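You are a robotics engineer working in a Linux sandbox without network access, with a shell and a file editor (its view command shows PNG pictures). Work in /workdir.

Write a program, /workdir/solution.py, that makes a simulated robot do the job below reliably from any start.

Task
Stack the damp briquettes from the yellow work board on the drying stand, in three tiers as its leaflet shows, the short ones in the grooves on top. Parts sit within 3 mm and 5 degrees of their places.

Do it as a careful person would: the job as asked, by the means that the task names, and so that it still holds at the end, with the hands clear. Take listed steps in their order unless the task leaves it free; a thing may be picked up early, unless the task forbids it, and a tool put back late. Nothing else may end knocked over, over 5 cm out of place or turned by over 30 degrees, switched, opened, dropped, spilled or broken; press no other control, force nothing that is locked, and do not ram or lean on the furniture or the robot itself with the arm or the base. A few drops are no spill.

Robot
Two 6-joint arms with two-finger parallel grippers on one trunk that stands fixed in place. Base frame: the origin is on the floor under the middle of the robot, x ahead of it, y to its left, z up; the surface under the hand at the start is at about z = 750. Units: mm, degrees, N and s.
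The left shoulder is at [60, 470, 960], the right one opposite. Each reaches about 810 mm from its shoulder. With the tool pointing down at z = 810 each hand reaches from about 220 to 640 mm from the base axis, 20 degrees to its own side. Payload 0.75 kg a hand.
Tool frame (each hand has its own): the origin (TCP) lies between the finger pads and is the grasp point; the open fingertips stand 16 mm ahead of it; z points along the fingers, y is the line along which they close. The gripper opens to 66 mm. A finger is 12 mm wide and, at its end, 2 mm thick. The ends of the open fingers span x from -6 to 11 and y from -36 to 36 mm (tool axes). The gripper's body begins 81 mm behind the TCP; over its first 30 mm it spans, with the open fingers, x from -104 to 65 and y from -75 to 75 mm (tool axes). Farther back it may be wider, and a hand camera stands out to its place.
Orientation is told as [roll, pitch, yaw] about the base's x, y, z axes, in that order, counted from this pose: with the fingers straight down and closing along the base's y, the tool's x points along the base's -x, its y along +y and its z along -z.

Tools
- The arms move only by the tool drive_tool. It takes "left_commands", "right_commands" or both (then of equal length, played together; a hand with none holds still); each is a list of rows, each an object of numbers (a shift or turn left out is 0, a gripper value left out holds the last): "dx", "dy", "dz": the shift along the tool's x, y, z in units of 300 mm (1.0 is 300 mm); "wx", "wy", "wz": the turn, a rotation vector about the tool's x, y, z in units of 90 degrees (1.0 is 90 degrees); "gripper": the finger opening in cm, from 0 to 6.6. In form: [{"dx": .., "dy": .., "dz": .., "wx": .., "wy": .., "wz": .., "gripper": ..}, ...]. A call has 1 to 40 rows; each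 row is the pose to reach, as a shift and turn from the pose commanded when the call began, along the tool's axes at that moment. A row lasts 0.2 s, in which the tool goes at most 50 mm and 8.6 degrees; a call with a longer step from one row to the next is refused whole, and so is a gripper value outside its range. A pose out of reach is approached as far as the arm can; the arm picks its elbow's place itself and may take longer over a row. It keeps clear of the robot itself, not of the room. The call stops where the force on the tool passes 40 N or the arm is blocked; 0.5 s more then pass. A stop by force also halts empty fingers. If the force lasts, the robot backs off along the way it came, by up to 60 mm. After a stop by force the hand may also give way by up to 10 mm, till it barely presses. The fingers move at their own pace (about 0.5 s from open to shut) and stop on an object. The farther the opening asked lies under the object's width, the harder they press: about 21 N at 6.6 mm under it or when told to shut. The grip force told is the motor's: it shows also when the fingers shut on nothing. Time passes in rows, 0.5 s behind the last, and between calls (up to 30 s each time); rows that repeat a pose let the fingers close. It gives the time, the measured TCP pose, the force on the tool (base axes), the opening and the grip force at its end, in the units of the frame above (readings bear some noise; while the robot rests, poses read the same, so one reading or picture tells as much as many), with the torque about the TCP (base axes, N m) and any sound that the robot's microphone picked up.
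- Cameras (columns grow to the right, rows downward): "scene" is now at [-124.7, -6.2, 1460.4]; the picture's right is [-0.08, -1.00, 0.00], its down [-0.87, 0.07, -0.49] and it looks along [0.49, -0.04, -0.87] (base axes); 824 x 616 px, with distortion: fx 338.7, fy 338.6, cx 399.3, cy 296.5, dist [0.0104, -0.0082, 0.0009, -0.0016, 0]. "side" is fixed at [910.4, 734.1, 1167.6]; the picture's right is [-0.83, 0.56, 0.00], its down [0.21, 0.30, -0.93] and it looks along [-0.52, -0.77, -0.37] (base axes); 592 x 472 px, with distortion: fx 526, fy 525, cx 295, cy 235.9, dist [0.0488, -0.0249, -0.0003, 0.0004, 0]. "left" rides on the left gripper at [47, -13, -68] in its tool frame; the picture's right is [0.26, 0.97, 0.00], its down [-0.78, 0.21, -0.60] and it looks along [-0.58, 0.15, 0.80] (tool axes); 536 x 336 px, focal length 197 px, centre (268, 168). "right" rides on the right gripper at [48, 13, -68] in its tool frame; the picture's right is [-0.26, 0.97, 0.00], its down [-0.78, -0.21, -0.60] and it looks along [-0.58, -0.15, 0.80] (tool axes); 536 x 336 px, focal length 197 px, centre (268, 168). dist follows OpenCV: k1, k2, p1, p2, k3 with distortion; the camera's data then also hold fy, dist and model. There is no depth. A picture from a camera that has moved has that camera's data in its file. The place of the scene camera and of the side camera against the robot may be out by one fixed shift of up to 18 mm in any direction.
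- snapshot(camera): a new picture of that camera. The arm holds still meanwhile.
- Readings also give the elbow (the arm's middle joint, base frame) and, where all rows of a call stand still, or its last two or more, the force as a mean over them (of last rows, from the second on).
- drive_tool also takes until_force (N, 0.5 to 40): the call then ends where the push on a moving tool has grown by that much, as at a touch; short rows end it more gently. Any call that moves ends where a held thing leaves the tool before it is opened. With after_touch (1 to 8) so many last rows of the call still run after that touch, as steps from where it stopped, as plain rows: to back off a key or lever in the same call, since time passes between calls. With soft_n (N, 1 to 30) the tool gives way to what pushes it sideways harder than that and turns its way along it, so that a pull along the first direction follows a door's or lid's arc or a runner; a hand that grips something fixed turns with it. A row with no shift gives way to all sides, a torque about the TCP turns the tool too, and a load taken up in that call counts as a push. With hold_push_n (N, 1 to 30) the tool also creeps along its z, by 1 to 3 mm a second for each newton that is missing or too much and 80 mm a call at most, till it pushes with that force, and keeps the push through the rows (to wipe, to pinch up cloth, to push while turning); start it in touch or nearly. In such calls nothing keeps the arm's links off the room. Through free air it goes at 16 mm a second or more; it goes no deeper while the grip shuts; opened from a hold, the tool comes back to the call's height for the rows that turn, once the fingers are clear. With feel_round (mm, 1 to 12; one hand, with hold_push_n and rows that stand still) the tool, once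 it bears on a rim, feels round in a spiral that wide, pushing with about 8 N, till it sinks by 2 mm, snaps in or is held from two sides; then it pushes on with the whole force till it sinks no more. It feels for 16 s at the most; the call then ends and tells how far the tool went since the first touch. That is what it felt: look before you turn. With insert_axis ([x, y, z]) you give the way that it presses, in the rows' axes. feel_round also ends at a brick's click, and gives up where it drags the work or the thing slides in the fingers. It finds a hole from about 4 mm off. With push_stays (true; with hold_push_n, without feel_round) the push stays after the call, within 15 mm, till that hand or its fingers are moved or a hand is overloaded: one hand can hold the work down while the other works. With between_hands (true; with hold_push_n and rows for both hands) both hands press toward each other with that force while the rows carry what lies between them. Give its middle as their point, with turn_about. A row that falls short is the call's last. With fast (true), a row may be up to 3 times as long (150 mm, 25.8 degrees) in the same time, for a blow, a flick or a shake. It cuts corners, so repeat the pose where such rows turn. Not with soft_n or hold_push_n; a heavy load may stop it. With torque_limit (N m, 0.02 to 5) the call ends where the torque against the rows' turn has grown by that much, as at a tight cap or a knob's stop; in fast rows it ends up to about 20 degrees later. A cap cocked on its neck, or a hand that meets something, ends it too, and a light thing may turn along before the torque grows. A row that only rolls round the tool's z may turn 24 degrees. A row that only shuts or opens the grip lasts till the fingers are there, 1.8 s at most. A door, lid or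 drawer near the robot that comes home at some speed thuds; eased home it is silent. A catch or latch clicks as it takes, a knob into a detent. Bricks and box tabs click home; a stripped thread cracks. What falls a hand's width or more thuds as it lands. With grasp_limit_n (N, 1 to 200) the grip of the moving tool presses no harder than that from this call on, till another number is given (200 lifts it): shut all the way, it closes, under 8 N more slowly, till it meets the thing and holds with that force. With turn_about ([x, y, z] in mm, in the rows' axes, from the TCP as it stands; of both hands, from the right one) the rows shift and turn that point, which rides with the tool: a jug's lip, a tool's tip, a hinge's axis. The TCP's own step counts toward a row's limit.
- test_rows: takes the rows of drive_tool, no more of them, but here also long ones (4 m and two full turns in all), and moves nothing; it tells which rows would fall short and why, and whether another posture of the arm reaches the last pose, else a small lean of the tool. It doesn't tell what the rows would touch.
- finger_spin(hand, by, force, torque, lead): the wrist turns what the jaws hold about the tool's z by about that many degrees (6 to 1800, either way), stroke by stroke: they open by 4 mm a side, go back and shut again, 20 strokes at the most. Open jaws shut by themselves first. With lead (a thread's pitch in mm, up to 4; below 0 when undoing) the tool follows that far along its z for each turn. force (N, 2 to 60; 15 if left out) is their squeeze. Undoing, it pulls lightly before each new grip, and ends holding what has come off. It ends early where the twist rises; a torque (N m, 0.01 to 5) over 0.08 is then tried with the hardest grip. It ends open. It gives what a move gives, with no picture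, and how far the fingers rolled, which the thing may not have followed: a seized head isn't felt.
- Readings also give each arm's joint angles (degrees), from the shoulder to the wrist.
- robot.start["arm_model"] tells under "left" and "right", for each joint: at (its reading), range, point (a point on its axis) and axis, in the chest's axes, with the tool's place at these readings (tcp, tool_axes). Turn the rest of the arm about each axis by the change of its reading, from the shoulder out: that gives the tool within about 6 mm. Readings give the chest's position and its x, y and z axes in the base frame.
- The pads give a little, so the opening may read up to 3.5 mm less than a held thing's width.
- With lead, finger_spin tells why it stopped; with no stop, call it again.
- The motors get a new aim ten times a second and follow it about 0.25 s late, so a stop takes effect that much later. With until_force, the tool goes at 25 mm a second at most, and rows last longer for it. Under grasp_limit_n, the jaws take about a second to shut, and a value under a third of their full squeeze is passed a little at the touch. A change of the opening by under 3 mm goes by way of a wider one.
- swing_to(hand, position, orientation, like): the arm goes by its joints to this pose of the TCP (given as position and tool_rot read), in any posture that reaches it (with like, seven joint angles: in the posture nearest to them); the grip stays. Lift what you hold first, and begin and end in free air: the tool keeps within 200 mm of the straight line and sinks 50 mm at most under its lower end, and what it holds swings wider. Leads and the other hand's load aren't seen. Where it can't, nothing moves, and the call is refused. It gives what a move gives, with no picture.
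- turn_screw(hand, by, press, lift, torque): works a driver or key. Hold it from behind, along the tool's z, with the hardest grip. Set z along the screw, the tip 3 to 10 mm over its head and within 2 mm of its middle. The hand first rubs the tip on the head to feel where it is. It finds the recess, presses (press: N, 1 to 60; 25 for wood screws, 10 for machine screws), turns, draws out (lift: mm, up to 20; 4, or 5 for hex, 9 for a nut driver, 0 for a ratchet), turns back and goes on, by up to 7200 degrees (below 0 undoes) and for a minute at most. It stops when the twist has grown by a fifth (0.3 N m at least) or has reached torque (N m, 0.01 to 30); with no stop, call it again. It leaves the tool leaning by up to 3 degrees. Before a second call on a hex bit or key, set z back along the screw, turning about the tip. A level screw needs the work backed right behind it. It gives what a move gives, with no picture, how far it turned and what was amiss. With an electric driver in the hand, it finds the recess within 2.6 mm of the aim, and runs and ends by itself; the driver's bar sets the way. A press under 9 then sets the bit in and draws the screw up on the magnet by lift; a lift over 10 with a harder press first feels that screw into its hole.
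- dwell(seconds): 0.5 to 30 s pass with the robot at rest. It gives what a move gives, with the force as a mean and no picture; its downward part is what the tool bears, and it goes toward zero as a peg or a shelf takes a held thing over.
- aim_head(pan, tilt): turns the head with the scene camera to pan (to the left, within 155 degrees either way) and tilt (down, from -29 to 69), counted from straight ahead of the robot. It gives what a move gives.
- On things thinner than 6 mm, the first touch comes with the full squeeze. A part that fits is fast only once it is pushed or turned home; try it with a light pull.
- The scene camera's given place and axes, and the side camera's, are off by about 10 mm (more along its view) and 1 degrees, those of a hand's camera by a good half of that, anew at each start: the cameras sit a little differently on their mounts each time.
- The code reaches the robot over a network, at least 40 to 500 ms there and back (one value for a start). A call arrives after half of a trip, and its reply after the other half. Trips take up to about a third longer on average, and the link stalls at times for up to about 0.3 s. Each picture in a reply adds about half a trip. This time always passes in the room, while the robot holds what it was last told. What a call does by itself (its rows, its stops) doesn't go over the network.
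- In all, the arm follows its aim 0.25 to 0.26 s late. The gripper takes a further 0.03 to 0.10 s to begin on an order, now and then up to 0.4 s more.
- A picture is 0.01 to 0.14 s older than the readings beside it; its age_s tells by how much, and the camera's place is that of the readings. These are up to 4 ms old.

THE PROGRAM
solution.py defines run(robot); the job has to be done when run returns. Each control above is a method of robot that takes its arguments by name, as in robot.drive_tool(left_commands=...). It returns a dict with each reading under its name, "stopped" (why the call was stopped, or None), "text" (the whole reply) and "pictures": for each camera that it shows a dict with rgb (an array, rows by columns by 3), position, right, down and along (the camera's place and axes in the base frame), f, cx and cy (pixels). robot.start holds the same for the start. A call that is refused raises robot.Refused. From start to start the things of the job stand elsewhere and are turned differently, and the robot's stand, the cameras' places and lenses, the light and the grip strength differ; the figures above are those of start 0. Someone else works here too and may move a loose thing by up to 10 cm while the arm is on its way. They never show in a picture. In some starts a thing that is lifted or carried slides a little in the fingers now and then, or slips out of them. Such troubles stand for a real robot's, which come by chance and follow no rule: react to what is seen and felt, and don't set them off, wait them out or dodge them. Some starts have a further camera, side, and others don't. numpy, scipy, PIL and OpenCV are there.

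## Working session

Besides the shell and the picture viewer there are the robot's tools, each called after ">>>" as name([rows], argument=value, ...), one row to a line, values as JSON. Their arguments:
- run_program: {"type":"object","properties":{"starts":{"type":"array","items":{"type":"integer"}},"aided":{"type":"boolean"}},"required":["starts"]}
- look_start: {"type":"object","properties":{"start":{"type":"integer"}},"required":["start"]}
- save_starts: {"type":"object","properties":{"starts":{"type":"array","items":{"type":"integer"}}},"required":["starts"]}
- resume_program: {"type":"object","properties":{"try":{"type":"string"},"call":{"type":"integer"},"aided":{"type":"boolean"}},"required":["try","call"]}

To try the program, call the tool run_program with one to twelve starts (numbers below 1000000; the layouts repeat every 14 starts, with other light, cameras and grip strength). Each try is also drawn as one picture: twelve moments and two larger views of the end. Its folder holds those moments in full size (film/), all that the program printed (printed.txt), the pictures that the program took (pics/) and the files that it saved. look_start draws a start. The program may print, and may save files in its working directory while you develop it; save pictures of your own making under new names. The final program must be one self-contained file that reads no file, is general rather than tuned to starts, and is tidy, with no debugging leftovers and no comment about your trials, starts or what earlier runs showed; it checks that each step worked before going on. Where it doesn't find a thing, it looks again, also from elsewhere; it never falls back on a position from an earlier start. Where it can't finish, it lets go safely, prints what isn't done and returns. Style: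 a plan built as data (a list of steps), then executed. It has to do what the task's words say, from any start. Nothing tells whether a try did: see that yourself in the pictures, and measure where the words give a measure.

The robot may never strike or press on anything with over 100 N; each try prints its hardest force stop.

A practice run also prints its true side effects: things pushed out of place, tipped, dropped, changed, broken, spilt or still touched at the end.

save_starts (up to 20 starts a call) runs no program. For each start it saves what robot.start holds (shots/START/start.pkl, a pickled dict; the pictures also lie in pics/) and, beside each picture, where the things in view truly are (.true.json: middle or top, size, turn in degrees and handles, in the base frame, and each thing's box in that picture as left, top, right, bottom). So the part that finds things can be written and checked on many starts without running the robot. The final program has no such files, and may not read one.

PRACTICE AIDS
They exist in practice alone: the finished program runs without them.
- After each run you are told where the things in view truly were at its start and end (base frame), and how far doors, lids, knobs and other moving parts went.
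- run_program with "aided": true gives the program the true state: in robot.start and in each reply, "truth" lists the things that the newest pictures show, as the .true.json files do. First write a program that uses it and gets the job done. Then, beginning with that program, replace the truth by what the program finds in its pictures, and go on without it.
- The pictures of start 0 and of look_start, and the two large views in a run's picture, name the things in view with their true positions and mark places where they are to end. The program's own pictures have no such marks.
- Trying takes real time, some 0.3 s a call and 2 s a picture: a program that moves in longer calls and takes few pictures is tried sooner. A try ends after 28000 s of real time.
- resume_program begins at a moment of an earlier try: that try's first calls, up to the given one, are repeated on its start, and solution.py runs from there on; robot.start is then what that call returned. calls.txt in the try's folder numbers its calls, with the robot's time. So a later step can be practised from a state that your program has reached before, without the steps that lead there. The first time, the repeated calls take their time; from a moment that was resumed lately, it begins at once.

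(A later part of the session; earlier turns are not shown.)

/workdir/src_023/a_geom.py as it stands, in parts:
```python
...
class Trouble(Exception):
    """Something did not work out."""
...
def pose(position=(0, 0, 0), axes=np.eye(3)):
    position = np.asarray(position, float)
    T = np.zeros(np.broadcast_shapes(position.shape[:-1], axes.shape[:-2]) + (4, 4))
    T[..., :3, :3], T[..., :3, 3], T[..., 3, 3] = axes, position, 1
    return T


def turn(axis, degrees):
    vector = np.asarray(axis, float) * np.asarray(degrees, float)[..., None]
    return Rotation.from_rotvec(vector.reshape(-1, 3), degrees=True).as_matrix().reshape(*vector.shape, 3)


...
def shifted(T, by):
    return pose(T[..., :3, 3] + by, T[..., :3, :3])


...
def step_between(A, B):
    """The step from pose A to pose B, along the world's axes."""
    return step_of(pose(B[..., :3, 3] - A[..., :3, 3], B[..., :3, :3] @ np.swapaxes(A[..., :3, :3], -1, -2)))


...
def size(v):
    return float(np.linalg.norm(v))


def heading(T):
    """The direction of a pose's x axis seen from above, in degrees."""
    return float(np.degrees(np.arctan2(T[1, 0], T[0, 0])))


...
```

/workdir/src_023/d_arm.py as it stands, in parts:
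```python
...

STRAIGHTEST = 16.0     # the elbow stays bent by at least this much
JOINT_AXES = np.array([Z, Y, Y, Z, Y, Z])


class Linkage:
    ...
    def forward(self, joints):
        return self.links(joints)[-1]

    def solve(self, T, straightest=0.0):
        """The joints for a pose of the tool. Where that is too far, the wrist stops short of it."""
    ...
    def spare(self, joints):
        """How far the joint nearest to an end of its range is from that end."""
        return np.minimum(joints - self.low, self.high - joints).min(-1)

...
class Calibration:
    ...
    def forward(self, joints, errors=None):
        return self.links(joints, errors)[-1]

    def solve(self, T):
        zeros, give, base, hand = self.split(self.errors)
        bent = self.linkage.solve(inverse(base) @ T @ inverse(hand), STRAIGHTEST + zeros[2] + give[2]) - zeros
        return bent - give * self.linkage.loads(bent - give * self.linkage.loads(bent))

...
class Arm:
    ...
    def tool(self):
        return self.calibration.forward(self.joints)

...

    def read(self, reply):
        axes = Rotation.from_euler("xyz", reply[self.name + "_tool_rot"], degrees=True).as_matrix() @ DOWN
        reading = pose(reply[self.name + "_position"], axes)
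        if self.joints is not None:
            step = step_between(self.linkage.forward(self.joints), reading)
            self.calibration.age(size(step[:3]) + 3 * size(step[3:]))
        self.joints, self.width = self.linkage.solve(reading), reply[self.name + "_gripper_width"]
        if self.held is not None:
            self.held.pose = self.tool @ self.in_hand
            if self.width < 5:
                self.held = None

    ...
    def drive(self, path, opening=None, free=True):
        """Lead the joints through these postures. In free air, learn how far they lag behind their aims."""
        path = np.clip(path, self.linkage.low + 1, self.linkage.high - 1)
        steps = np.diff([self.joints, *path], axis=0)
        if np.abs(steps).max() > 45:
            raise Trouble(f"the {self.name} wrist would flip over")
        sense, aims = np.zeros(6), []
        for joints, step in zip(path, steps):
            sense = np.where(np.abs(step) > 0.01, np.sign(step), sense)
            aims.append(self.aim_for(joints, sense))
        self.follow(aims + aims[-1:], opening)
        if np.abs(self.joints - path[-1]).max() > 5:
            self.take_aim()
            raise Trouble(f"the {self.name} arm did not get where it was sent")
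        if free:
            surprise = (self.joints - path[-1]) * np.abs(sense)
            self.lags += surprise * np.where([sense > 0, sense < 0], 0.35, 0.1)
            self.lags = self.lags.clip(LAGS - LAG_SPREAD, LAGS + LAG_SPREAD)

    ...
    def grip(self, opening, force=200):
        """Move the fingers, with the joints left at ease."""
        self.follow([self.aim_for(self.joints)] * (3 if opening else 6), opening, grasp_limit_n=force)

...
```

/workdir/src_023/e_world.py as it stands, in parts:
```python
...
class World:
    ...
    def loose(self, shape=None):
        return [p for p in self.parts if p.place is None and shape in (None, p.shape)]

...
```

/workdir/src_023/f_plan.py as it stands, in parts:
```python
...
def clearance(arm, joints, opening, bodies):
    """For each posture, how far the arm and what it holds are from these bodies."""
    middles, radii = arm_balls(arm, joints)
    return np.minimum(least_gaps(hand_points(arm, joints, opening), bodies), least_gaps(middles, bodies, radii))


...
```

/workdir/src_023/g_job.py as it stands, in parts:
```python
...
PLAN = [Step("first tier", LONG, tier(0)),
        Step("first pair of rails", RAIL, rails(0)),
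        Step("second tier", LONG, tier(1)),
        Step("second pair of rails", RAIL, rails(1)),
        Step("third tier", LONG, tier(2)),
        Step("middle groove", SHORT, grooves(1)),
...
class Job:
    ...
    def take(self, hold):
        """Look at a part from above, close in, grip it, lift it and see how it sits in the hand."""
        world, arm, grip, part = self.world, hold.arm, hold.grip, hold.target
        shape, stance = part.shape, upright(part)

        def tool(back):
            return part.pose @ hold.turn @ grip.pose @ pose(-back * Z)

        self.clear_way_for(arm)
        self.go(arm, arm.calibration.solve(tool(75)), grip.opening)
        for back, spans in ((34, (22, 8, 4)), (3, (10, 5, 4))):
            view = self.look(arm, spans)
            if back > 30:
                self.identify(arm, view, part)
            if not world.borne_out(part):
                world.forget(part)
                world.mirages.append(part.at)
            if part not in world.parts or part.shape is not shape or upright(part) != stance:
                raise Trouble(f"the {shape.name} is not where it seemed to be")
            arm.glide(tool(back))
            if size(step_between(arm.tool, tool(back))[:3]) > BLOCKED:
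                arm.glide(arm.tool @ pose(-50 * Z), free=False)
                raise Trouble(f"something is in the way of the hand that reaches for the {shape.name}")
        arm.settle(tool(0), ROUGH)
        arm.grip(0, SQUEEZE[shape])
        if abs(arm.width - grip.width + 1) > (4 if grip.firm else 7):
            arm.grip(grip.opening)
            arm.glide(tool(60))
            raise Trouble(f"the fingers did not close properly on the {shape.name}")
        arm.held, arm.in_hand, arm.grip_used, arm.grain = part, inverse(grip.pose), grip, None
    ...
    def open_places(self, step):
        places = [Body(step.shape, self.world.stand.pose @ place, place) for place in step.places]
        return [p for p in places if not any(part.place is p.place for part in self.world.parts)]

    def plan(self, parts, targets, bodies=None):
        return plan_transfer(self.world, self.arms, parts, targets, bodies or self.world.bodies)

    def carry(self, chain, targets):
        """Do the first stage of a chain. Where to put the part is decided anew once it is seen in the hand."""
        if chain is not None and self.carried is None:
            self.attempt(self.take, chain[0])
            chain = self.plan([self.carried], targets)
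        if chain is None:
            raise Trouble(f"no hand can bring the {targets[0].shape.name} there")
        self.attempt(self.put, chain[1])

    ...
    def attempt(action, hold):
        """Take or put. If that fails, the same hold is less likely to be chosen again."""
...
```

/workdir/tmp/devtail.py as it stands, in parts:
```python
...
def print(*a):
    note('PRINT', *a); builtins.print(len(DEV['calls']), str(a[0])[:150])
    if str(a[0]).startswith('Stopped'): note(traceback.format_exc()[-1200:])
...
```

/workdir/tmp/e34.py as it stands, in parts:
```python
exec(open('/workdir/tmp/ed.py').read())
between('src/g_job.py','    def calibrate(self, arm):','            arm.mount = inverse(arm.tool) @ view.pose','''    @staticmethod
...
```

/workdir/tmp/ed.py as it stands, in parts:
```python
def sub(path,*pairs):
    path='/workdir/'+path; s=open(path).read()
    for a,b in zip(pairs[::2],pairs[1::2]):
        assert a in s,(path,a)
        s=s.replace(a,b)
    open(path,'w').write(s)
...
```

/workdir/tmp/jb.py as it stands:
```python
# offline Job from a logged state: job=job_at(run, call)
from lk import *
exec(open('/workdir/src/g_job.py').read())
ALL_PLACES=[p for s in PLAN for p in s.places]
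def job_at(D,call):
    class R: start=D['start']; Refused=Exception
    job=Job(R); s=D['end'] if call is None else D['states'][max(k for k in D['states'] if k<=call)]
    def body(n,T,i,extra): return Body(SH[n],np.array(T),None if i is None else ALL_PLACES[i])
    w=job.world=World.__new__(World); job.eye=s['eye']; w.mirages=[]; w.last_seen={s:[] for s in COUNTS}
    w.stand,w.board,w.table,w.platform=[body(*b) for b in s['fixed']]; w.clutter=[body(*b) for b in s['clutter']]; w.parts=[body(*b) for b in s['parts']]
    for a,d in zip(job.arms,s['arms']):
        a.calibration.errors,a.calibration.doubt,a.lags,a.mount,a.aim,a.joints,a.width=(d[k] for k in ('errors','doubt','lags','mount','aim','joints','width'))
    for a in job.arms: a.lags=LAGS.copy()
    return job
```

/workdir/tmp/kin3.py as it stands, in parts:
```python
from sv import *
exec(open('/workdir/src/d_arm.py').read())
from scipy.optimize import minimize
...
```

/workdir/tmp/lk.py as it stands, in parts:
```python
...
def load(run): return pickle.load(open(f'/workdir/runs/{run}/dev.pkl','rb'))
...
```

```bash
cd /workdir/tmp; cat > q31.py <<'EOF'
from jb import *
np.set_printoptions(precision=1,suppress=True,linewidth=200)
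D=load('023_start318')
job=job_at(D,513); arm=job.arms[1]
print(arm.linkage.low,arm.linkage.high, D['start']['arm_model']['right']['range'], arm.linkage.upper,arm.linkage.fore,arm.linkage.hand)
for c in (520,522,523):
    name,kw,rep=D['calls'][c-1]
    print(c,{k:v for k,v in rep.items() if not k.startswith('left')})
    arm.read(rep)
    for b in job.world.bodies:
        g=clearance(arm,arm.joints[None],42,[b])[0]
        if g<25: print('    ',b.shape.name,g)
print([ (b.shape.name,b.at,heading(b.pose)) for b in job.world.clutter])
EOF
OMP_NUM_THREADS=1 python3 q31.py; ls ../runs/023_start318; sed -n '519,526p' ../runs/023_start318/calls.txt | cut -c1-400
```

```text
[-175.   -92.8   -9.2 -175.  -105.  -175. ] [175.   81.2 166.8 175.  126.  175. ] [[-175.0, 175.0], [-104.0, 70.0], [0.0, 0.0], [2.0, 178.0], [-175.0, 175.0], [-105.0, 126.0], [-175.0, 175.0]] 305.8227427775768 300.0568279509733 199.7328716060529
520 {'stopped': None, 'clock': 987.8, 'right_position': [611.0, -63.7, 797.8], 'right_tool_rot': [30.5, 28.7, -66.0], 'right_wrist_force': [-6.5, -4.2, 1.7], 'right_wrist_torque': [0.0, 0.11, 0.07], 'right_gripper_width': 42.0, 'right_finger_force': 0.1, 'right_joint angles': [30.5, 60.5, 0.0, 50.4, 34.9, 38.4, 82.5], 'right_elbow': [310.0, -323.0, 1055.9], "right joints allow a turn about the tool's z of": [90.0, -250.0], 'chest position': [0.0, -0.0, 960.2], 'chest axes': [[1.0, 0.0, 0.0], [0.0, 1.0, 0.0], [0.0, 0.0, 1.0]], 'head pan, tilt': [5.1, 53.9], 'truth': [{'name': 'long damp briquette', 'centre': [319.0, 189.0, 804.0], 'size': [85.0, 35.0, 35.0], 'yaw': 1.0, 'tilt': 0, 'foot_top_z': [787.0, 822.0]}, {'name': 'long damp briquette', 'centre': [319.0, 82.0, 804.0], 'size': [85.0, 35.0, 35.0], 'yaw': -179.0, 'tilt': 0, 'foot_top_z': [787.0, 822.0]}, {'name':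 'long damp briquette', 'centre': [318.0, 136.0, 804.0], 'size': [85.0, 35.0, 35.0], 'yaw': 0.0, 'tilt': 0, 'foot_top_z': [787.0, 822.0]}, {'name': 'long damp briquette', 'centre': [319.0, 135.0, 860.0], 'size': [85.0, 35.0, 35.0], 'yaw': 1.0, 'tilt': 0, 'foot_top_z': [843.0, 878.0]}, {'name': 'notched rail', 'centre': [291.0, 108.0, 822.0], 'size': [268.0, 26.0, 71.0], 'yaw': -90.0, 'tilt': 0, 'foot_top_z': [787.0, 858.0]}, {'name': 'notched rail', 'centre': [348.0, 109.0, 822.0], 'size': [268.0, 26.0, 71.0], 'yaw': -90.0, 'tilt': 0, 'foot_top_z': [787.0, 858.0]}, {'name': 'long damp briquette', 'centre': [319.0, 190.0, 860.0], 'size': [85.0, 35.0, 35.0], 'yaw': 1.0, 'tilt': 0, 'foot_top_z': [843.0, 878.0]}, {'name': 'long damp briquette', 'centre': [320.0, 28.0, 804.0], 'size': [85.0, 35.0, 35.0], 'yaw': -180.0, 'tilt': 0, 'foot_top_z': [787.0, 822.0]}, {'name': 'long damp briquette', 'centre': [318.0, 136.0, 916.0], 'size': [85.0, 35.0, 35.0], 'yaw': -179.0, 'tilt': 29, 'foot_top_z': [893.0, 940.0]}, {'name': 'long damp briquette', 'centre': [320.0, 28.0, 860.0], 'size': [85.0, 35.0, 35.0], 'yaw': -179.0, 'tilt': 0, 'foot_top_z': [843.0, 878.0]}, {'name': 'notched rail', 'centre': [290.0, 109.0, 878.0], 'size': [268.0, 26.0, 71.0], 'yaw': 90.0, 'tilt': 0, 'foot_top_z': [843.0, 914.0]}, {'name': 'notched rail', 'centre': [347.0, 109.0, 878.0], 'size': [268.0, 26.0, 71.0], 'yaw': 90.0, 'tilt': 0, 'foot_top_z': [843.0, 914.0]}, {'name': 'long damp briquette', 'centre': [319.0, 190.0, 916.0], 'size': [85.0, 35.0, 35.0], 'yaw': -180.0, 'tilt': 0, 'foot_top_z': [899.0, 934.0]}, {'name': 'long damp briquette', 'centre': [320.0, 82.0, 860.0], 'size': [85.0, 35.0, 35.0], 'yaw': 0.0, 'tilt': 0, 'foot_top_z': [843.0, 878.0]}, {'name': 'long damp briquette', 'centre': [317.0, 27.0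, 916.0], 'size': [85.0, 35.0, 35.0], 'yaw': 1.0, 'tilt': 31, 'foot_top_z': [893.0, 940.0]}, {'name': 'long damp briquette', 'centre': [319.0, 82.0, 916.0], 'size': [85.0, 35.0, 35.0], 'yaw': -1.0, 'tilt': 60, 'foot_top_z': [893.0, 940.0]}], 'pictures': {}}
     board 16.67221556000921
     leaflet -4.0528239046684575
522 {'stopped': None, 'clock': 990.2, 'right_position': [628.0, -42.9, 798.1], 'right_tool_rot': [32.6, 28.8, -62.5], 'right_wrist_force': [-11.0, -6.8, 1.5], 'right_wrist_torque': [0.08, -0.1, -0.08], 'right_gripper_width': 42.0, 'right_finger_force': 0.1, 'right_joint angles': [30.9, 69.3, 0.0, 33.1, 31.9, 45.0, 85.6], 'right_elbow': [318.8, -314.9, 1010.2], "right joints allow a turn about the tool's z of": [90.0, -260.0], 'chest position': [0.0, -0.0, 960.2], 'chest axes': [[1.0, 0.0, 0.0], [0.0, 1.0, 0.0], [0.0, 0.0, 1.0]], 'head pan, tilt': [5.1, 53.9], 'truth': [{'name': 'long damp briquette', 'centre': [319.0, 189.0, 804.0], 'size': [85.0, 35.0, 35.0], 'yaw': 1.0, 'tilt': 0, 'foot_top_z': [787.0, 822.0]}, {'name': 'long damp briquette', 'centre': [319.0, 82.0, 804.0], 'size': [85.0, 35.0, 35.0], 'yaw': -179.0, 'tilt': 0, 'foot_top_z': [787.0, 822.0]}, {'name': 'long damp briquette', 'centre': [318.0, 136.0, 804.0], 'size': [85.0, 35.0, 35.0], 'yaw': 0.0, 'tilt': 0, 'foot_top_z': [787.0, 822.0]}, {'name': 'long damp briquette', 'centre': [319.0, 135.0, 860.0], 'size': [85.0, 35.0, 35.0], 'yaw': 1.0, 'tilt': 0, 'foot_top_z': [843.0, 878.0]}, {'name': 'notched rail', 'centre': [291.0, 108.0, 822.0], 'size': [268.0, 26.0, 71.0], 'yaw': -90.0, 'tilt': 0, 'foot_top_z': [787.0, 858.0]}, {'name': 'notched rail', 'centre': [348.0, 109.0, 822.0], 'size': [268.0, 26.0, 71.0], 'yaw': -90.0, 'tilt': 0, 'foot_top_z': [787.0, 858.0]}, {'name': 'long damp briquette',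 'centre': [319.0, 190.0, 860.0], 'size': [85.0, 35.0, 35.0], 'yaw': 1.0, 'tilt': 0, 'foot_top_z': [843.0, 878.0]}, {'name': 'long damp briquette', 'centre': [320.0, 28.0, 804.0], 'size': [85.0, 35.0, 35.0], 'yaw': -180.0, 'tilt': 0, 'foot_top_z': [787.0, 822.0]}, {'name': 'long damp briquette', 'centre': [318.0, 136.0, 916.0], 'size': [85.0, 35.0, 35.0], 'yaw': -179.0, 'tilt': 29, 'foot_top_z': [893.0, 940.0]}, {'name': 'long damp briquette', 'centre': [320.0, 28.0, 860.0], 'size': [85.0, 35.0, 35.0], 'yaw': -179.0, 'tilt': 0, 'foot_top_z': [843.0, 878.0]}, {'name': 'notched rail', 'centre': [290.0, 109.0, 878.0], 'size': [268.0, 26.0, 71.0], 'yaw': 90.0, 'tilt': 0, 'foot_top_z': [843.0, 914.0]}, {'name': 'notched rail', 'centre': [347.0, 109.0, 878.0], 'size': [268.0, 26.0, 71.0], 'yaw': 90.0, 'tilt': 0, 'foot_top_z': [843.0, 914.0]}, {'name': 'long damp briquette', 'centre': [319.0, 190.0, 916.0], 'size': [85.0, 35.0, 35.0], 'yaw': -180.0, 'tilt': 0, 'foot_top_z': [899.0, 934.0]}, {'name': 'long damp briquette', 'centre': [320.0, 82.0, 860.0], 'size': [85.0, 35.0, 35.0], 'yaw': 0.0, 'tilt': 0, 'foot_top_z': [843.0, 878.0]}, {'name': 'long damp briquette', 'centre': [317.0, 27.0, 916.0], 'size': [85.0, 35.0, 35.0], 'yaw': 1.0, 'tilt': 31, 'foot_top_z': [893.0, 940.0]}, {'name': 'long damp briquette', 'centre': [319.0, 82.0, 916.0], 'size': [85.0, 35.0, 35.0], 'yaw': -1.0, 'tilt': 60, 'foot_top_z': [893.0, 940.0]}], 'pictures': {}}
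     board 19.56106602846822
     leaflet -4.126079980158266
523 {'stopped': None, 'clock': 992.4, 'right_position': [610.6, -71.4, 833.7], 'right_tool_rot': [32.7, 28.9, -62.5], 'right_wrist_force': [11.5, 5.9, -3.6], 'right_wrist_torque': [-0.11, 0.07, 0.09], 'right_gripper_width': 42.0, 'right_finger_force': 0.1, 'right_joint angles': [29.3, 55.7, 0.0, 53.6, 37.2, 40.0, 78.0], 'right_elbow': [305.1, -332.0, 1079.8], "right joints allow a turn about the tool's z of": [90.0, -250.0], 'chest position': [0.0, -0.0, 960.2], 'chest axes': [[1.0, 0.0, 0.0], [0.0, 1.0, 0.0], [0.0, 0.0, 1.0]], 'head pan, tilt': [5.1, 53.9], 'truth': [{'name': 'long damp briquette', 'centre': [319.0, 189.0, 804.0], 'size': [85.0, 35.0, 35.0], 'yaw': 1.0, 'tilt': 0, 'foot_top_z': [787.0, 822.0]}, {'name': 'long damp briquette', 'centre': [319.0, 82.0, 804.0], 'size': [85.0, 35.0, 35.0], 'yaw': -179.0, 'tilt': 0, 'foot_top_z': [787.0, 822.0]}, {'name': 'long damp briquette', 'centre': [318.0, 136.0, 804.0], 'size': [85.0, 35.0, 35.0], 'yaw': 0.0, 'tilt': 0, 'foot_top_z': [787.0, 822.0]}, {'name': 'long damp briquette', 'centre': [319.0, 135.0, 860.0], 'size': [85.0, 35.0, 35.0], 'yaw': 1.0, 'tilt': 0, 'foot_top_z': [843.0, 878.0]}, {'name': 'notched rail', 'centre': [291.0, 108.0, 822.0], 'size': [268.0, 26.0, 71.0], 'yaw': -90.0, 'tilt': 0, 'foot_top_z': [787.0, 858.0]}, {'name': 'notched rail', 'centre': [348.0, 109.0, 822.0], 'size': [268.0, 26.0, 71.0], 'yaw': -90.0, 'tilt': 0, 'foot_top_z': [787.0, 858.0]}, {'name': 'long damp briquette', 'centre': [319.0, 190.0, 860.0], 'size': [85.0, 35.0, 35.0], 'yaw': 1.0, 'tilt': 0, 'foot_top_z': [843.0, 878.0]}, {'name': 'long damp briquette', 'centre': [320.0, 28.0, 804.0], 'size': [85.0, 35.0, 35.0], 'yaw': -180.0, 'tilt': 0, 'foot_top_z': [787.0, 822.0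]}, {'name': 'long damp briquette', 'centre': [318.0, 136.0, 916.0], 'size': [85.0, 35.0, 35.0], 'yaw': -179.0, 'tilt': 29, 'foot_top_z': [893.0, 940.0]}, {'name': 'long damp briquette', 'centre': [320.0, 28.0, 860.0], 'size': [85.0, 35.0, 35.0], 'yaw': -179.0, 'tilt': 0, 'foot_top_z': [843.0, 878.0]}, {'name': 'notched rail', 'centre': [290.0, 109.0, 878.0], 'size': [268.0, 26.0, 71.0], 'yaw': 90.0, 'tilt': 0, 'foot_top_z': [843.0, 914.0]}, {'name': 'notched rail', 'centre': [347.0, 109.0, 878.0], 'size': [268.0, 26.0, 71.0], 'yaw': 90.0, 'tilt': 0, 'foot_top_z': [843.0, 914.0]}, {'name': 'long damp briquette', 'centre': [319.0, 190.0, 916.0], 'size': [85.0, 35.0, 35.0], 'yaw': -180.0, 'tilt': 0, 'foot_top_z': [899.0, 934.0]}, {'name': 'long damp briquette', 'centre': [320.0, 82.0, 860.0], 'size': [85.0, 35.0, 35.0], 'yaw': 0.0, 'tilt': 0, 'foot_top_z': [843.0, 878.0]}, {'name': 'long damp briquette', 'centre': [317.0, 27.0, 916.0], 'size': [85.0, 35.0, 35.0], 'yaw': 1.0, 'tilt': 31, 'foot_top_z': [893.0, 940.0]}, {'name': 'long damp briquette', 'centre': [319.0, 82.0, 916.0], 'size': [85.0, 35.0, 35.0], 'yaw': -1.0, 'tilt': 60, 'foot_top_z': [893.0, 940.0]}], 'pictures': {}}
     leaflet -8.206750740226369
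[('bin', array([429.3, 595.4, 750. ]), -0.12906861833052327), ('leaflet', array([ 436.5, -502.3,  750. ]), 19.999999999999996)]
calls.txt
dev.pkl
film
film.png
log.txt
pics
printed.txt
solution.py
519 985.6 s snapshot
520 987.8 s drive_tool
521 988.1 s snapshot
522 990.2 s drive_tool
523 992.4 s drive_tool
524 997.6 s drive_tool
525 1001.4 s drive_tool
526 1001.6 s snapshot
```

```bash
cd /workdir/tmp; cat > q32.py <<'EOF'
from jb import *
import time
np.set_printoptions(precision=1,suppress=True,linewidth=200)
D=load('023_start318')
for k in sorted(D['states']):
    s=D['states'][k]; print(k,[np.array(p[1])[:2,3].round().astype(int).tolist() for p in s['parts'] if p[0].startswith('short') and p[2] is None],end=' | ')
print()
job=job_at(D,526); w=job.world
print([(p.shape.name,p.at) for p in w.loose()])
L=D['looks'][339]; T=[b[2] for b in L['bodies'] if b[0].startswith('short') and b[2][0,3]>550][0]
p=w.loose()[0]
for dx,dh in ((0,0),(0,5),(0,-5),(0,-9),(5,0),(10,0),(15,0),(20,0)):
    p.pose=shifted(T,dx*X); p.pose[:3,:3]=turn(Z,dh)@p.pose[:3,:3]
    t=time.time(); chain=job.plan([p],job.open_places(PLAN[-1]))
    if chain is None: print(dx,dh,None); continue
    h=chain[0]; G=h.target.pose@h.turn@h.grip.pose
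    print(dx,dh,len(chain),h.arm.name,G[:3,2].round(2),h.grip.opening,h.grip.firm,h.arm.calibration.solve(G),'%.1fs'%(time.time()-t))
EOF
OMP_NUM_THREADS=1 python3 q32.py; grep -n "class Trouble" -A8 ../src/a_geom.py; grep -n "LEAFLET" ../src/b_shapes.py -B1 -A3
```

```text
23 [[314, -196], [436, -182]] | 43 [[314, -196], [436, -182]] | 67 [[314, -196], [436, -182]] | 89 [[314, -196], [436, -182]] | 117 [[314, -196], [436, -182]] | 141 [[314, -196], [436, -182]] | 166 [[314, -196], [436, -182]] | 189 [[314, -196], [436, -182]] | 208 [[314, -196], [436, -182]] | 232 [[314, -196], [436, -182]] | 256 [[314, -196], [435, -181]] | 282 [[314, -196], [436, -182]] | 310 [[314, -196], [436, -182]] | 340 [[314, -196], [436, -182], [641, -30]] | 363 [[315, -196], [436, -182], [641, -32]] | 384 [[314, -196], [435, -182], [641, -31]] | 405 [[314, -196], [435, -182], [641, -32]] | 429 [[314, -196], [436, -182], [640, -33]] | 451 [[314, -196], [436, -182], [640, -33]] | 474 [[435, -182], [641, -33]] | 506 [[641, -33]] | 512 [] | 525 [[634, -33]] | 531 [[684, -20]] | 537 [[678, -22]] | 543 [[678, -22]] | 549 [[678, -23]] | 555 [[678, -23]] | 561 [[678, -23]] | 567 [[678, -23]] | 573 [[678, -23]] | 579 [[678, -23]] | 
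[('short briquette', array([633.9, -33.4, 767.6]))]
0 0 4 right [ 0.6  0.4 -0.7] 42 True [ 38.3  76.1  35.7  -6.1  27.  -62.1] 2.9s
0 5 4 right [ 0.5  0.4 -0.7] 42 True [ 37.1  75.9  36.2   4.5  26.5 -76.4] 3.0s
0 -5 4 right [ 0.5  0.6 -0.6] 42 True [  34.4   74.7   42.    37.9   19.9 -103.2] 2.7s
0 -9 4 right [ 0.4  0.5 -0.8] 42 True [ 33.9  79.5  27.3  22.9  37.7 -79.2] 1.9s
5 0 4 right [ 0.6  0.4 -0.7] 42 True [ 38.   77.4  33.2  -5.3  28.3 -63.2] 2.9s
10 0 4 right [ 0.6  0.4 -0.7] 42 True [ 36.9  78.   32.3  -2.6  28.1 113.6] 2.7s
15 0 4 right [ 0.6  0.4 -0.7] 42 True [ 36.6  79.4  29.5  -1.9  29.5 112.7] 3.3s
20 0 4 right [ 0.7  0.4 -0.7] 42 True [ 37.8  78.7  33.7 -13.2  21.4 -57.5] 2.9s
15:class Trouble(Exception):
16-    """Something did not work out."""
17-
18-
19-class Slid(Trouble):
20-    """A held part may have slid in the fingers, so that the rest of its way has to be planned anew."""
21-
22-
23-# ---------------------------------------------------------------- poses (4 x 4, or arrays of them; mm and degrees)
44-TABLE = Shape("table", [box((0, -900, -300), (1000, 900, 0), ORANGE, spacing=1e4)])
45:LEAFLET = Shape("leaflet", [box((0, -214, 0), (191, 214, 4), NOTHING, spacing=1e4),
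46-                            Solid([[(0, y, 0), (25, y, 0), (158, y, 268), (151, y, 268)] for y in (-214, 214)],
47-                                  NOTHING, spacing=1e4)])
48-BIN = Shape("bin", [box((-220, -160, 0), (240, 160, 100), NOTHING, spacing=1e4)])
```

```bash
cd /workdir; cat > tmp/e35.py <<'EOF'
exec(open('/workdir/tmp/ed.py').read())
sub('/workdir/src/d_arm.py',
"""STRAIGHTEST = 16.0     # the elbow stays bent by at least this much
""","""STRAIGHTEST = 16.0     # the elbow stays bent by at least this much
END_ROOM = 0.4         # and each joint this far from the ends of its range
""",
"""    def read(self, reply):
""","""    def reaches(self, T):
        joints = self.calibration.solve(T)
        return self.linkage.spare(joints) > END_ROOM and size(step_between(self.calibration.forward(joints), T)[:3]) < 1.5

    def read(self, reply):
""",
"self.linkage.low + 1, self.linkage.high - 1)","self.linkage.low + END_ROOM, self.linkage.high - END_ROOM)")
sub('/workdir/src/g_job.py',
'''        """Look at a part from above, close in, grip it, lift it and see how it sits in the hand."""
''','''        """Look at a part from above. If the hold still reaches it, close in, grip, lift and see how it sits."""
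''',
"""                raise Trouble(f"the {shape.name} is not where it seemed to be")
""","""                raise Trouble(f"the {shape.name} is not where it seemed to be")
            if not arm.reaches(tool(0)):
                return
""",
'''        """Do the first stage of a chain. Where to put the part is decided anew once it is seen in the hand."""
        if chain is not None and self.carried is None:
            self.attempt(self.take, chain[0])
            chain = self.plan([self.carried], targets)
        if chain is None:
''','''        """Do the first stage of a chain. It is planned anew once the part has been seen from close by or in the hand."""
        for _ in range(3):
            if chain is not None and self.carried is None:
                self.attempt(self.take, chain[0])
                chain = self.plan([chain[0].target], targets)
        if chain is None or self.carried is None:
''')
EOF
python3 tmp/e35.py
grep -n "PRINT\|TAKE\|PUT\|PLACED" runs/023_start321/log.txt | tail -42 | cut -c1-200; echo; grep -n "PRINT\|TAKE\|PUT\|PLACED" runs/023_start208/log.txt | tail -16 | cut -c1-200
```

```text
515:403 722 PLACED LO -0.1 -0.9 0.0 0.1d lags -0.09 -0.11 -0.26 -0.11 -0.05 -0.04 0.21 -0.17 0.05 0.10 0.15 0.17
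520:406 730 TAKE right long  391 -149 776 hd -91  z -0.00 0.00 -1.00 grip 3.8 0.0 9.0 q 43 45 85 -0 52 134
531:416 748 PUT right long  324 99 917 hd -0 place z 0.02 0.50 -0.87 grip 4.0 0.0 8.9 q 60 49 54 17 53 53
542:425 766 PLACED LO -0.3 0.2 0.0 0.4d lags -0.08 -0.22 -0.15 -0.06 -0.28 0.07 0.14 -0.08 0.13 0.09 0.10 0.31
547:428 774 TAKE right long  334 -149 777 hd -88  z -0.01 0.25 -0.97 grip 6.0 0.0 7.7 q 42 36 104 20 33 114
558:437 790 PUT right long  324 45 916 hd -0 place z 0.26 -0.00 -0.96 grip 6.4 0.0 8.0 q 68 53 43 -15 80 -110
571:449 814 PLACED LO 0.1 0.2 0.0 0.3d lags -0.10 -0.37 -0.35 -0.07 -0.22 0.02 0.09 -0.16 0.23 0.12 0.10 0.17
576:452 822 TAKE right long  629 -163 772 hd 26  z 0.36 0.17 -0.92 grip 0.8 0.0 6.2 q 28 69 43 -1 46 2
589:464 846 PUT right long  457 31 776 hd 90  z 0.00 0.51 -0.86 grip 1.2 0.2 7.0 q 44 67 48 30 48 -62
600:472 862 PLACED  lags -0.03 -0.25 -0.01 0.18 -0.26 -0.04 0.10 -0.08 0.45 0.11 0.08 -0.17
605:475 871 TAKE left long  457 31 776 hd 89  z -0.00 -0.25 -0.97 grip 6.0 0.0 7.7 q -45 65 48 -15 57 -126
616:485 890 PUT left long  324 153 917 hd -0 place z -0.24 -0.00 -0.97 grip 5.6 -0.3 6.3 q -46 33 76 -13 79 -40
628:494 905 PLACED LO -0.4 0.1 -0.2 0.1d lags -0.14 -0.23 -0.37 -0.18 -0.20 -0.01 0.23 -0.25 0.35 -0.00 0.27 0.11
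633:497 912 TAKE right short 415 -232 776 hd -1  z -0.00 -0.21 -0.98 grip 0.0 5.0 5.1 q 37 46 85 -11 58 -45
644:507 928 PUT right short 324 72 940 hd -0 place z 0.00 0.45 -0.89 grip -0.1 4.9 5.4 q 59 44 58 16 57 143
656:517 947 PLACED SH 0.1 0.5 -0.6 0.2d lags -0.05 -0.29 -0.23 0.10 -0.19 -0.01 0.09 -0.02 0.28 0.20 0.26 0.13
661:520 955 TAKE right short 520 -232 777 hd -1  z -0.00 -0.21 -0.98 grip 0.0 5.0 5.1 q 31 60 56 -11 71 -54
672:530 975 PUT right short 324 18 940 hd -0 place z -0.00 0.05 -1.00 grip 0.1 5.0 3.6 q 61 51 41 1 87 -29
685:540 989 PLACED SH 0.3 0.2 0.8 0.4d lags -0.11 -0.21 -0.23 0.01 -0.17 -0.10 0.10 -0.01 0.32 0.02 0.37 0.04
689:543 998 TAKE right short 322 -335 767 hd 93  z 0.21 0.01 -0.98 grip 0.0 2.5 6.7 q 28 23 131 -19 16 43
703:554 1016 PUT right short 324 126 940 hd -0 place z 0.00 0.54 -0.84 grip 0.0 2.5 6.7 q 61 52 46 19 55 144
707:557 1022 PRINT outer grooves: it is not clear how the short briquette sits in the hand
708:557 1022 PUT right short 456 -9 776 hd -0  z 0.00 0.21 -0.98 grip 0.0 2.5 6.7 q 46 69 40 9 64 -47
719:566 1041 PLACED  lags -0.08 -0.19 -0.26 -0.05 -0.20 0.05 0.16 -0.08 0.30 0.06 0.18 0.19
723:569 1050 TAKE left short 455 -19 777 hd -2  z -0.02 -0.50 -0.87 grip 0.0 3.8 6.0 q -45 68 45 -32 48 66
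735:580 1068 PUT left short 324 126 940 hd -0 place z 0.00 0.26 -0.97 grip -0.1 1.8 7.2 q -57 39 63 5 90 35
740:582 1073 PRINT outer grooves: it is not clear how the short briquette sits in the hand
741:582 1073 PUT left short 495 194 776 hd 60  z 0.00 0.00 -1.00 grip -0.1 1.8 7.2 q -33 56 63 -3 59 0
752:590 1087 PLACED  lags 0.00 -0.22 -0.26 0.00 -0.18 -0.08 0.26 -0.19 0.23 -0.00 0.11 0.11
759:596 1100 TAKE right short 446 -140 776 hd 78  z 0.20 -0.04 -0.98 grip 0.0 2.5 6.7 q 43 50 77 -14 48 64
763:601 1114 PRINT outer grooves: the short briquette is not where it seemed to be
777:616 1149 TAKE right short 258 -315 767 hd 78  z -0.20 0.04 -0.98 grip 0.0 5.0 5.1 q 29 26 126 12 39 31
781:620 1161 PRINT outer grooves: the short briquette is not where it seemed to be
802:638 1200 TAKE left short 505 187 776 hd 55  z 0.17 -0.12 -0.98 grip 0.0 2.5 6.7 q -33 52 73 -3 42 5
814:648 1215 PUT left short 324 126 940 hd -0 place z 0.00 0.05 -1.00 grip 0.0 1.6 5.4 q -54 31 73 -1 77 38
819:650 1219 PRINT outer grooves: it is not clear how the short briquette sits in the hand
820:650 1219 PUT left short 494 194 776 hd 60  z 0.18 -0.10 -0.98 grip 0.0 1.6 5.4 q -33 50 77 -2 40 -1
831:658 1232 PLACED  lags -0.05 -0.10 -0.37 -0.16 -0.14 -0.34 0.05 -0.17 0.39 0.14 0.31 0.09
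835:661 1238 TAKE left short 495 195 776 hd -120  z 0.18 -0.10 -0.98 grip 0.0 2.5 6.7 q -33 50 76 -2 40 -2
846:671 1255 PUT left short 324 126 940 hd -0 place z -0.00 0.05 -1.00 grip 0.0 3.5 7.1 q -55 32 73 -1 77 38
862:683 1270 PLACED SH -0.1 -0.3 -0.8 0.4d lags -0.06 -0.18 -0.27 -0.19 -0.23 -0.12 0.16 -0.18 0.31 0.06 0.14 0.19
864:685 1277 PRINT All briquettes are stacked.

604:460 903 PUT left long  383 143 917 hd 0 place z 0.29 -0.20 -0.94 grip 2.4 1.2 5.5 q -50 24 92 12 47 -54
622:474 922 PLACED LO -0.1 -0.8 0.1 0.4d lags -0.15 -0.22 -0.08 0.03 -0.33 -0.13 0.22 -0.07 0.43 0.03 0.07 -0.03
628:477 929 TAKE right short 318 -222 776 hd 6  z -0.03 0.21 -0.98 grip 0.0 2.5 6.7 q 39 30 114 20 33 -77
640:487 948 PUT right short 384 62 940 hd 0 place z -0.00 0.54 -0.84 grip -0.0 2.8 7.2 q 53 47 54 23 56 130
651:496 966 PLACED SH -0.2 0.4 -0.7 0.3d lags -0.04 -0.35 -0.30 -0.19 -0.02 -0.08 0.11 -0.01 0.08 0.24 0.32 0.12
657:499 975 TAKE right short 475 -241 776 hd -0  z 0.00 0.00 -1.00 grip 0.0 3.8 6.0 q 30 48 79 -0 55 -63
668:509 994 PUT right short 384 8 940 hd 0 place z -0.00 0.26 -0.97 grip -0.0 3.6 6.3 q 53 49 44 9 77 -41
680:518 1008 PLACED SH 0.2 -0.1 -0.8 0.2d lags -0.06 -0.22 -0.43 -0.15 -0.01 0.02 0.22 -0.11 0.02 0.00 0.39 0.20
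685:521 1016 TAKE right short 581 -240 777 hd -0  z 0.00 -0.21 -0.98 grip 0.0 2.5 6.7 q 28 70 36 -11 81 117
686:521 1016 PRINT outer grooves: the right arm has no free way
690:522 1016 TAKE right short 581 -241 777 hd -0  z 0.00 -0.21 -0.98 grip 0.0 2.5 6.7 q 28 70 36 -11 81 117
691:522 1016 PRINT outer grooves: the right arm has no free way
695:523 1016 TAKE right short 581 -241 777 hd -0  z 0.00 -0.31 -0.95 grip 0.0 2.5 6.7 q 30 77 24 -16 91 -61
707:534 1051 PUT right short 383 116 940 hd 0 place z -0.00 0.54 -0.84 grip 0.1 2.1 5.5 q 56 60 31 19 64 138
730:553 1082 PLACED SH -0.5 0.3 -1.4 0.2d lags -0.03 -0.35 -0.02 -0.16 -0.17 0.05 0.14 -0.22 -0.13 -0.01 -0.08 0.21
732:555 1091 PRINT All briquettes are stacked.Traceback (most recent call last):
  File "/workdir/tmp/e35.py", line 2, in <module>
    sub('/workdir/src/d_arm.py',
    ~~~^^^^^^^^^^^^^^^^^^^^^^^^^
    """STRAIGHTEST = 16.0     # the elbow stays bent by at least this much
    ^^^^^^^^^^^^^^^^^^^^^^^^^^^^^^^^^^^^^^^^^^^^^^^^^^^^^^^^^^^^^^^^^^^^^^
    ...<9 lines>...
    """,
    ^^^^
    "self.linkage.low + 1, self.linkage.high - 1)","self.linkage.low + END_ROOM, self.linkage.high - END_ROOM)")
    ^^^^^^^^^^^^^^^^^^^^^^^^^^^^^^^^^^^^^^^^^^^^^^^^^^^^^^^^^^^^^^^^^^^^^^^^^^^^^^^^^^^^^^^^^^^^^^^^^^^^^^^^^^^^
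  File "<string>", line 2, in sub
FileNotFoundError: [Errno 2] No such file or directory: '/workdir//workdir/src/d_arm.py'
```

```bash
cd /workdir; cat tmp/ed.py; sed -i "s#'/workdir/src/#'src/#g" tmp/e35.py; python3 tmp/e35.py && diff -r src src_023; sed -n '689,745p;800,862p' runs/023_start321/log.txt | grep -v "drive\|PLACED" | cut -c1-190
```

```text
def sub(path,*pairs):
    path='/workdir/'+path; s=open(path).read()
    for a,b in zip(pairs[::2],pairs[1::2]):
        assert a in s,(path,a)
        s=s.replace(a,b)
    open(path,'w').write(s)
def between(path,a,b,new):
    path='/workdir/'+path; s=open(path).read(); i=s.index(a); j=s.index(b,i) if b else len(s)
    open(path,'w').write(s[:i]+new+s[j:])
diff -r src/d_arm.py src_023/d_arm.py
4d3
< END_ROOM = 0.4         # and each joint this far from the ends of its range
150,153d148
<     def reaches(self, T):
<         joints = self.calibration.solve(T)
<         return self.linkage.spare(joints) > END_ROOM and size(step_between(self.calibration.forward(joints), T)[:3]) < 1.5
< 
203c198
<         path = np.clip(path, self.linkage.low + END_ROOM, self.linkage.high - END_ROOM)
---
>         path = np.clip(path, self.linkage.low + 1, self.linkage.high - 1)
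diff -r src/g_job.py src_023/g_job.py
234c234
<         """Look at a part from above. If the hold still reaches it, close in, grip, lift and see how it sits."""
---
>         """Look at a part from above, close in, grip it, lift it and see how it sits in the hand."""
252,253d251
<             if not arm.reaches(tool(0)):
<                 return
341,346c339,343
<         """Do the first stage of a chain. It is planned anew once the part has been seen from close by or in the hand."""
<         for _ in range(3):
<             if chain is not None and self.carried is None:
<                 self.attempt(self.take, chain[0])
<                 chain = self.plan([chain[0].target], targets)
<         if chain is None or self.carried is None:
---
>         """Do the first stage of a chain. Where to put the part is decided anew once it is seen in the hand."""
>         if chain is not None and self.carried is None:
>             self.attempt(self.take, chain[0])
>             chain = self.plan([self.carried], targets)
>         if chain is None:
543 998 TAKE right short 322 -335 767 hd 93  z 0.21 0.01 -0.98 grip 0.0 2.5 6.7 q 28 23 131 -19 16 43
545 1004   fit#388 step 0.1 -0.8 0.1 0.1 0.0 0.1 | bo88/48 sh98/61 0.0s
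547 1006   fit#393 step -0.2 -0.1 -0.2 -0.0 -0.1 0.1 | bo77/48 sh92/60 0.0s
550 1012    grip (0, 16) 54.4 16.2
552 1013   fit#394 step -0.1 -0.1 -0.1 0.0 -0.0 0.0 | bo82/38 0.0s
552 1013    inhand 94/36 at 405.2 -1.9 37.5 | 3.8 0.0 6.0 axis -0.000 -1.000 0.000 up -0.21 0.00 -0.98 w 54.4
554 1016   fit#396 step -0.0 -0.1 -0.0 0.0 -0.0 0.0 | bo85/40 0.0s
554 1016    inhand 85/33 at 406.1 -2.2 86.9 | 3.8 0.0 6.0 axis -0.000 -1.000 0.000 up -0.21 0.00 -0.98 w 54.4
554 1016 PUT right short 324 126 940 hd -0 place z 0.00 0.54 -0.84 grip 0.0 2.5 6.7 q 61 52 46 19 55 144
557 1022   fit#398 step 0.1 -0.0 0.2 -0.1 0.0 -0.0 | bo100/48 RA97/46 LO100/9 LO100/32 LO82/40 LO100/15 SH95/8 SH77/30 RA97/41 0.4s
557 1022    inhand 48/18 at -55.2 -1.9 213.1 | 3.8 0.0 6.0 axis -0.000 -1.000 0.000 up -0.21 0.00 -0.98 w 54.4
557 1022 PRINT outer grooves: it is not clear how the short briquette sits in the hand
557 1022 PUT right short 456 -9 776 hd -0  z 0.00 0.21 -0.98 grip 0.0 2.5 6.7 q 46 69 40 9 64 -47
560 1033   fit#409 step -0.1 0.2 -0.2 -0.1 0.0 0.0 | st97/64 bo100/32 LO94/18 0.3s
560 1033    inhand 80/54 at 81.2 133.4 45.5 | 4.8 -0.1 8.4 axis -0.027 -0.999 -0.027 up -0.21 0.03 -0.98 w 54.4
563 1037   fit#411 step -0.0 -0.0 0.0 -0.0 0.0 -0.0 | st100/51 bo100/25 0.2s
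563 1037    inhand 80/54 at 80.4 132.0 20.4 | 4.8 -0.1 8.4 axis -0.027 -0.999 -0.027 up -0.21 0.03 -0.98 w 54.4
564 1039    grip (62.4,) 62.3 0.0
566 1041   fit#412 step -0.2 0.1 -0.1 0.0 -0.0 -0.0 | st99/85 bo100/37 LO96/25 LO100/10 sh89/71 RA100/14 0.3s
568 1050 SCENE
569 1050 SURVEY [0, 1, 0] cpu 121
569 1050 TAKE left short 455 -19 777 hd -2  z -0.02 -0.50 -0.87 grip 0.0 3.8 6.0 q -45 68 45 -32 48 66
572 1057   fit#415 step 0.1 -0.4 0.1 0.1 0.0 0.0 | st98/66 bo95/57 LO69/16 LO73/11 LO72/29 sh95/59 RA98/19 0.2s
574 1060   fit#420 step 0.0 0.0 0.1 0.0 0.0 -0.0 | st99/62 bo95/44 LO82/22 sh93/67 0.2s
578 1066    grip (0, 16) 54.4 16.1
580 1068   fit#421 step -0.1 -0.1 0.0 0.0 0.0 -0.0 | st100/60 bo100/39 LO57/23 0.2s
580 1068    inhand 74/53 at 92.2 130.1 45.4 | 1.8 -0.1 7.2 axis -0.004 -1.000 -0.000 up 0.00 0.00 -1.00 w 54.4
580 1068 PUT left short 324 126 940 hd -0 place z 0.00 0.26 -0.97 grip -0.1 1.8 7.2 q -57 39 63 5 90 35
582 1073   fit#432 step 0.2 0.1 -0.6 0.1 0.0 0.0 | st100/18 bo95/125 RA84/44 LO100/8 LO97/32 LO90/58 LO91/34 SH84/28 SH90/29 RA92/58 0.4s
582 1073    grain moved
582 1073    inhand 64/28 at -53.9 -0.2 209.3 | 1.8 -0.1 7.2 axis -0.004 -1.000 -0.000 up 0.00 0.00 -1.00 w 54.4
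582 1073 PRINT outer grooves: it is not clear how the short briquette sits in the hand
582 1073 PUT left short 495 194 776 hd 60  z 0.00 0.00 -1.00 grip -0.1 1.8 7.2 q -33 56 63 -3 59 0
584 1080   fit#443 step 0.0 -0.0 0.0 -0.0 0.0 0.0 | bo100/44 0.0s
584 1080    inhand 87/53 at -125.8 169.5 47.4 | 3.6 -0.1 8.2 axis -0.006 -1.000 -0.000 up -0.00 0.00 -1.00 w 54.4
638 1200   fit#477 step -0.0 -0.1 0.1 0.0 0.0 -0.0 | st96/55 bo97/112 LO100/13 0.2s
638 1200   fit#478 step 0.0 0.0 0.0 0.0 0.0 0.0 | sh100/30 0.0s
638 1200 TAKE left short 505 187 776 hd 55  z 0.17 -0.12 -0.98 grip 0.0 2.5 6.7 q -33 52 73 -3 42 5
640 1204   fit#479 step -0.0 0.0 0.0 0.0 -0.0 -0.0 | bo98/61 sh98/59 0.0s
642 1207   fit#484 step 0.1 -0.0 0.2 0.0 0.0 0.0 | bo98/52 sh97/67 0.0s
646 1213    grip (0, 16) 54.4 15.8
648 1215   fit#485 step -0.0 0.0 -0.0 -0.0 0.0 0.0 | bo97/37 0.0s
648 1215    inhand 93/57 at -117.5 181.1 45.0 | 2.7 0.0 4.9 axis -0.002 -1.000 -0.000 up -0.21 0.00 -0.98 w 54.4
648 1215 PUT left short 324 126 940 hd -0 place z 0.00 0.05 -1.00 grip 0.0 1.6 5.4 q -54 31 73 -1 77 38
650 1219   fit#487 step 0.2 0.0 -0.4 0.0 -0.0 -0.0 | st96/23 bo98/96 RA97/15 LO88/25 LO85/83 LO92/26 SH84/17 SH62/11 RA96/34 0.4s
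650 1219    grain moved
650 1219    inhand 78/37 at -54.5 -0.5 211.9 | 2.7 0.0 4.9 axis -0.002 -1.000 -0.000 up -0.21 0.00 -0.98 w 54.4
650 1219 PRINT outer grooves: it is not clear how the short briquette sits in the hand
650 1219 PUT left short 494 194 776 hd 60  z 0.18 -0.10 -0.98 grip 0.0 1.6 5.4 q -33 50 77 -2 40 -1
652 1225   fit#489 step 0.1 -0.0 0.1 -0.0 0.0 0.0 | bo97/39 0.0s
652 1225    inhand 88/57 at -123.6 169.8 41.9 | 3.9 0.0 9.0 axis 0.009 -1.000 -0.001 up -0.21 -0.00 -0.98 w 54.4
655 1228   fit#491 step 0.0 -0.0 0.0 0.0 -0.0 -0.0 | bo100/35 0.0s
655 1228    inhand 88/57 at -123.5 169.8 19.1 | 3.9 0.0 9.0 axis 0.009 -1.000 -0.001 up -0.21 -0.00 -0.98 w 54.4
656 1230    grip (62.4,) 62.3 0.1
658 1232   fit#492 step 0.1 0.0 0.3 0.0 0.0 0.0 | bo100/49 sh99/67 0.1s
660 1238 SCENE
661 1238 SURVEY [0, 1, 0] cpu 138
661 1238 TAKE left short 495 195 776 hd -120  z 0.18 -0.10 -0.98 grip 0.0 2.5 6.7 q -33 50 76 -2 40 -2
664 1245   fit#495 step -0.0 0.0 0.1 -0.0 -0.0 0.0 | bo100/55 sh100/59 0.0s
666 1247   fit#500 step -0.1 0.0 0.1 0.0 -0.0 -0.0 | bo100/52 sh97/69 0.0s
669 1253    grip (0, 16) 54.4 16.4
671 1255   fit#501 step 0.0 -0.0 0.0 0.0 0.0 0.0 | bo97/39 0.0s
671 1255    inhand 96/55 at -123.7 170.5 44.6 | 4.9 0.0 6.2 axis 0.001 -1.000 0.001 up -0.21 -0.00 -0.98 w 54.4
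671 1255 PUT left short 324 126 940 hd -0 place z -0.00 0.05 -1.00 grip 0.0 3.5 7.1 q -55 32 73 -1 77 38
673 1259   fit#503 step 0.2 0.0 -0.4 0.0 -0.0 -0.0 | st100/17 bo98/93 RA90/18 LO93/21 LO90/69 LO86/28 SH91/21 SH71/15 RA98/32 0.4s
673 1259    inhand 96/55 at -54.4 0.6 211.3 | 4.9 0.0 6.2 axis 0.001 -1.000 0.001 up -0.21 -0.00 -0.98 w 54.4
678 1265   fit#504 step -0.0 0.1 -0.0 -0.0 -0.0 0.0 | st100/10 bo99/76 RA100/7 LO92/12 LO93/14 LO84/68 LO100/20 SH88/16 SH90/23 RA93/32 0.3s
678 1265    inhand 96/55 at -53.7 -0.8 183.5 | 4.9 0.0 6.2 axis 0.001 -1.000 0.001 up -0.21 -0.00 -0.98 w 54.4
680 1266   fit#505 step 0.1 -0.1 -0.1 0.0 -0.0 -0.0 | st100/11 bo97/71 LO92/12 LO100/13 LO80/65 LO100/21 SH91/17 SH89/23 RA84/29 0.2s
680 1266    inhand 96/55 at -54.1 -0.3 182.1 | 4.9 0.0 6.2 axis 0.001 -1.000 0.001 up -0.21 -0.00 -0.98 w 54.4
681 1268    grip (62.4,) 62.3 0.0
683 1270   fit#506 step 0.0 -0.0 -0.1 0.0 -0.0 0.0 | st100/17 bo97/109 RA98/22 LO96/24 LO97/31 LO86/69 LO97/32 SH85/10 SH85/21 RA96/31 sh84/33 0.4s
```

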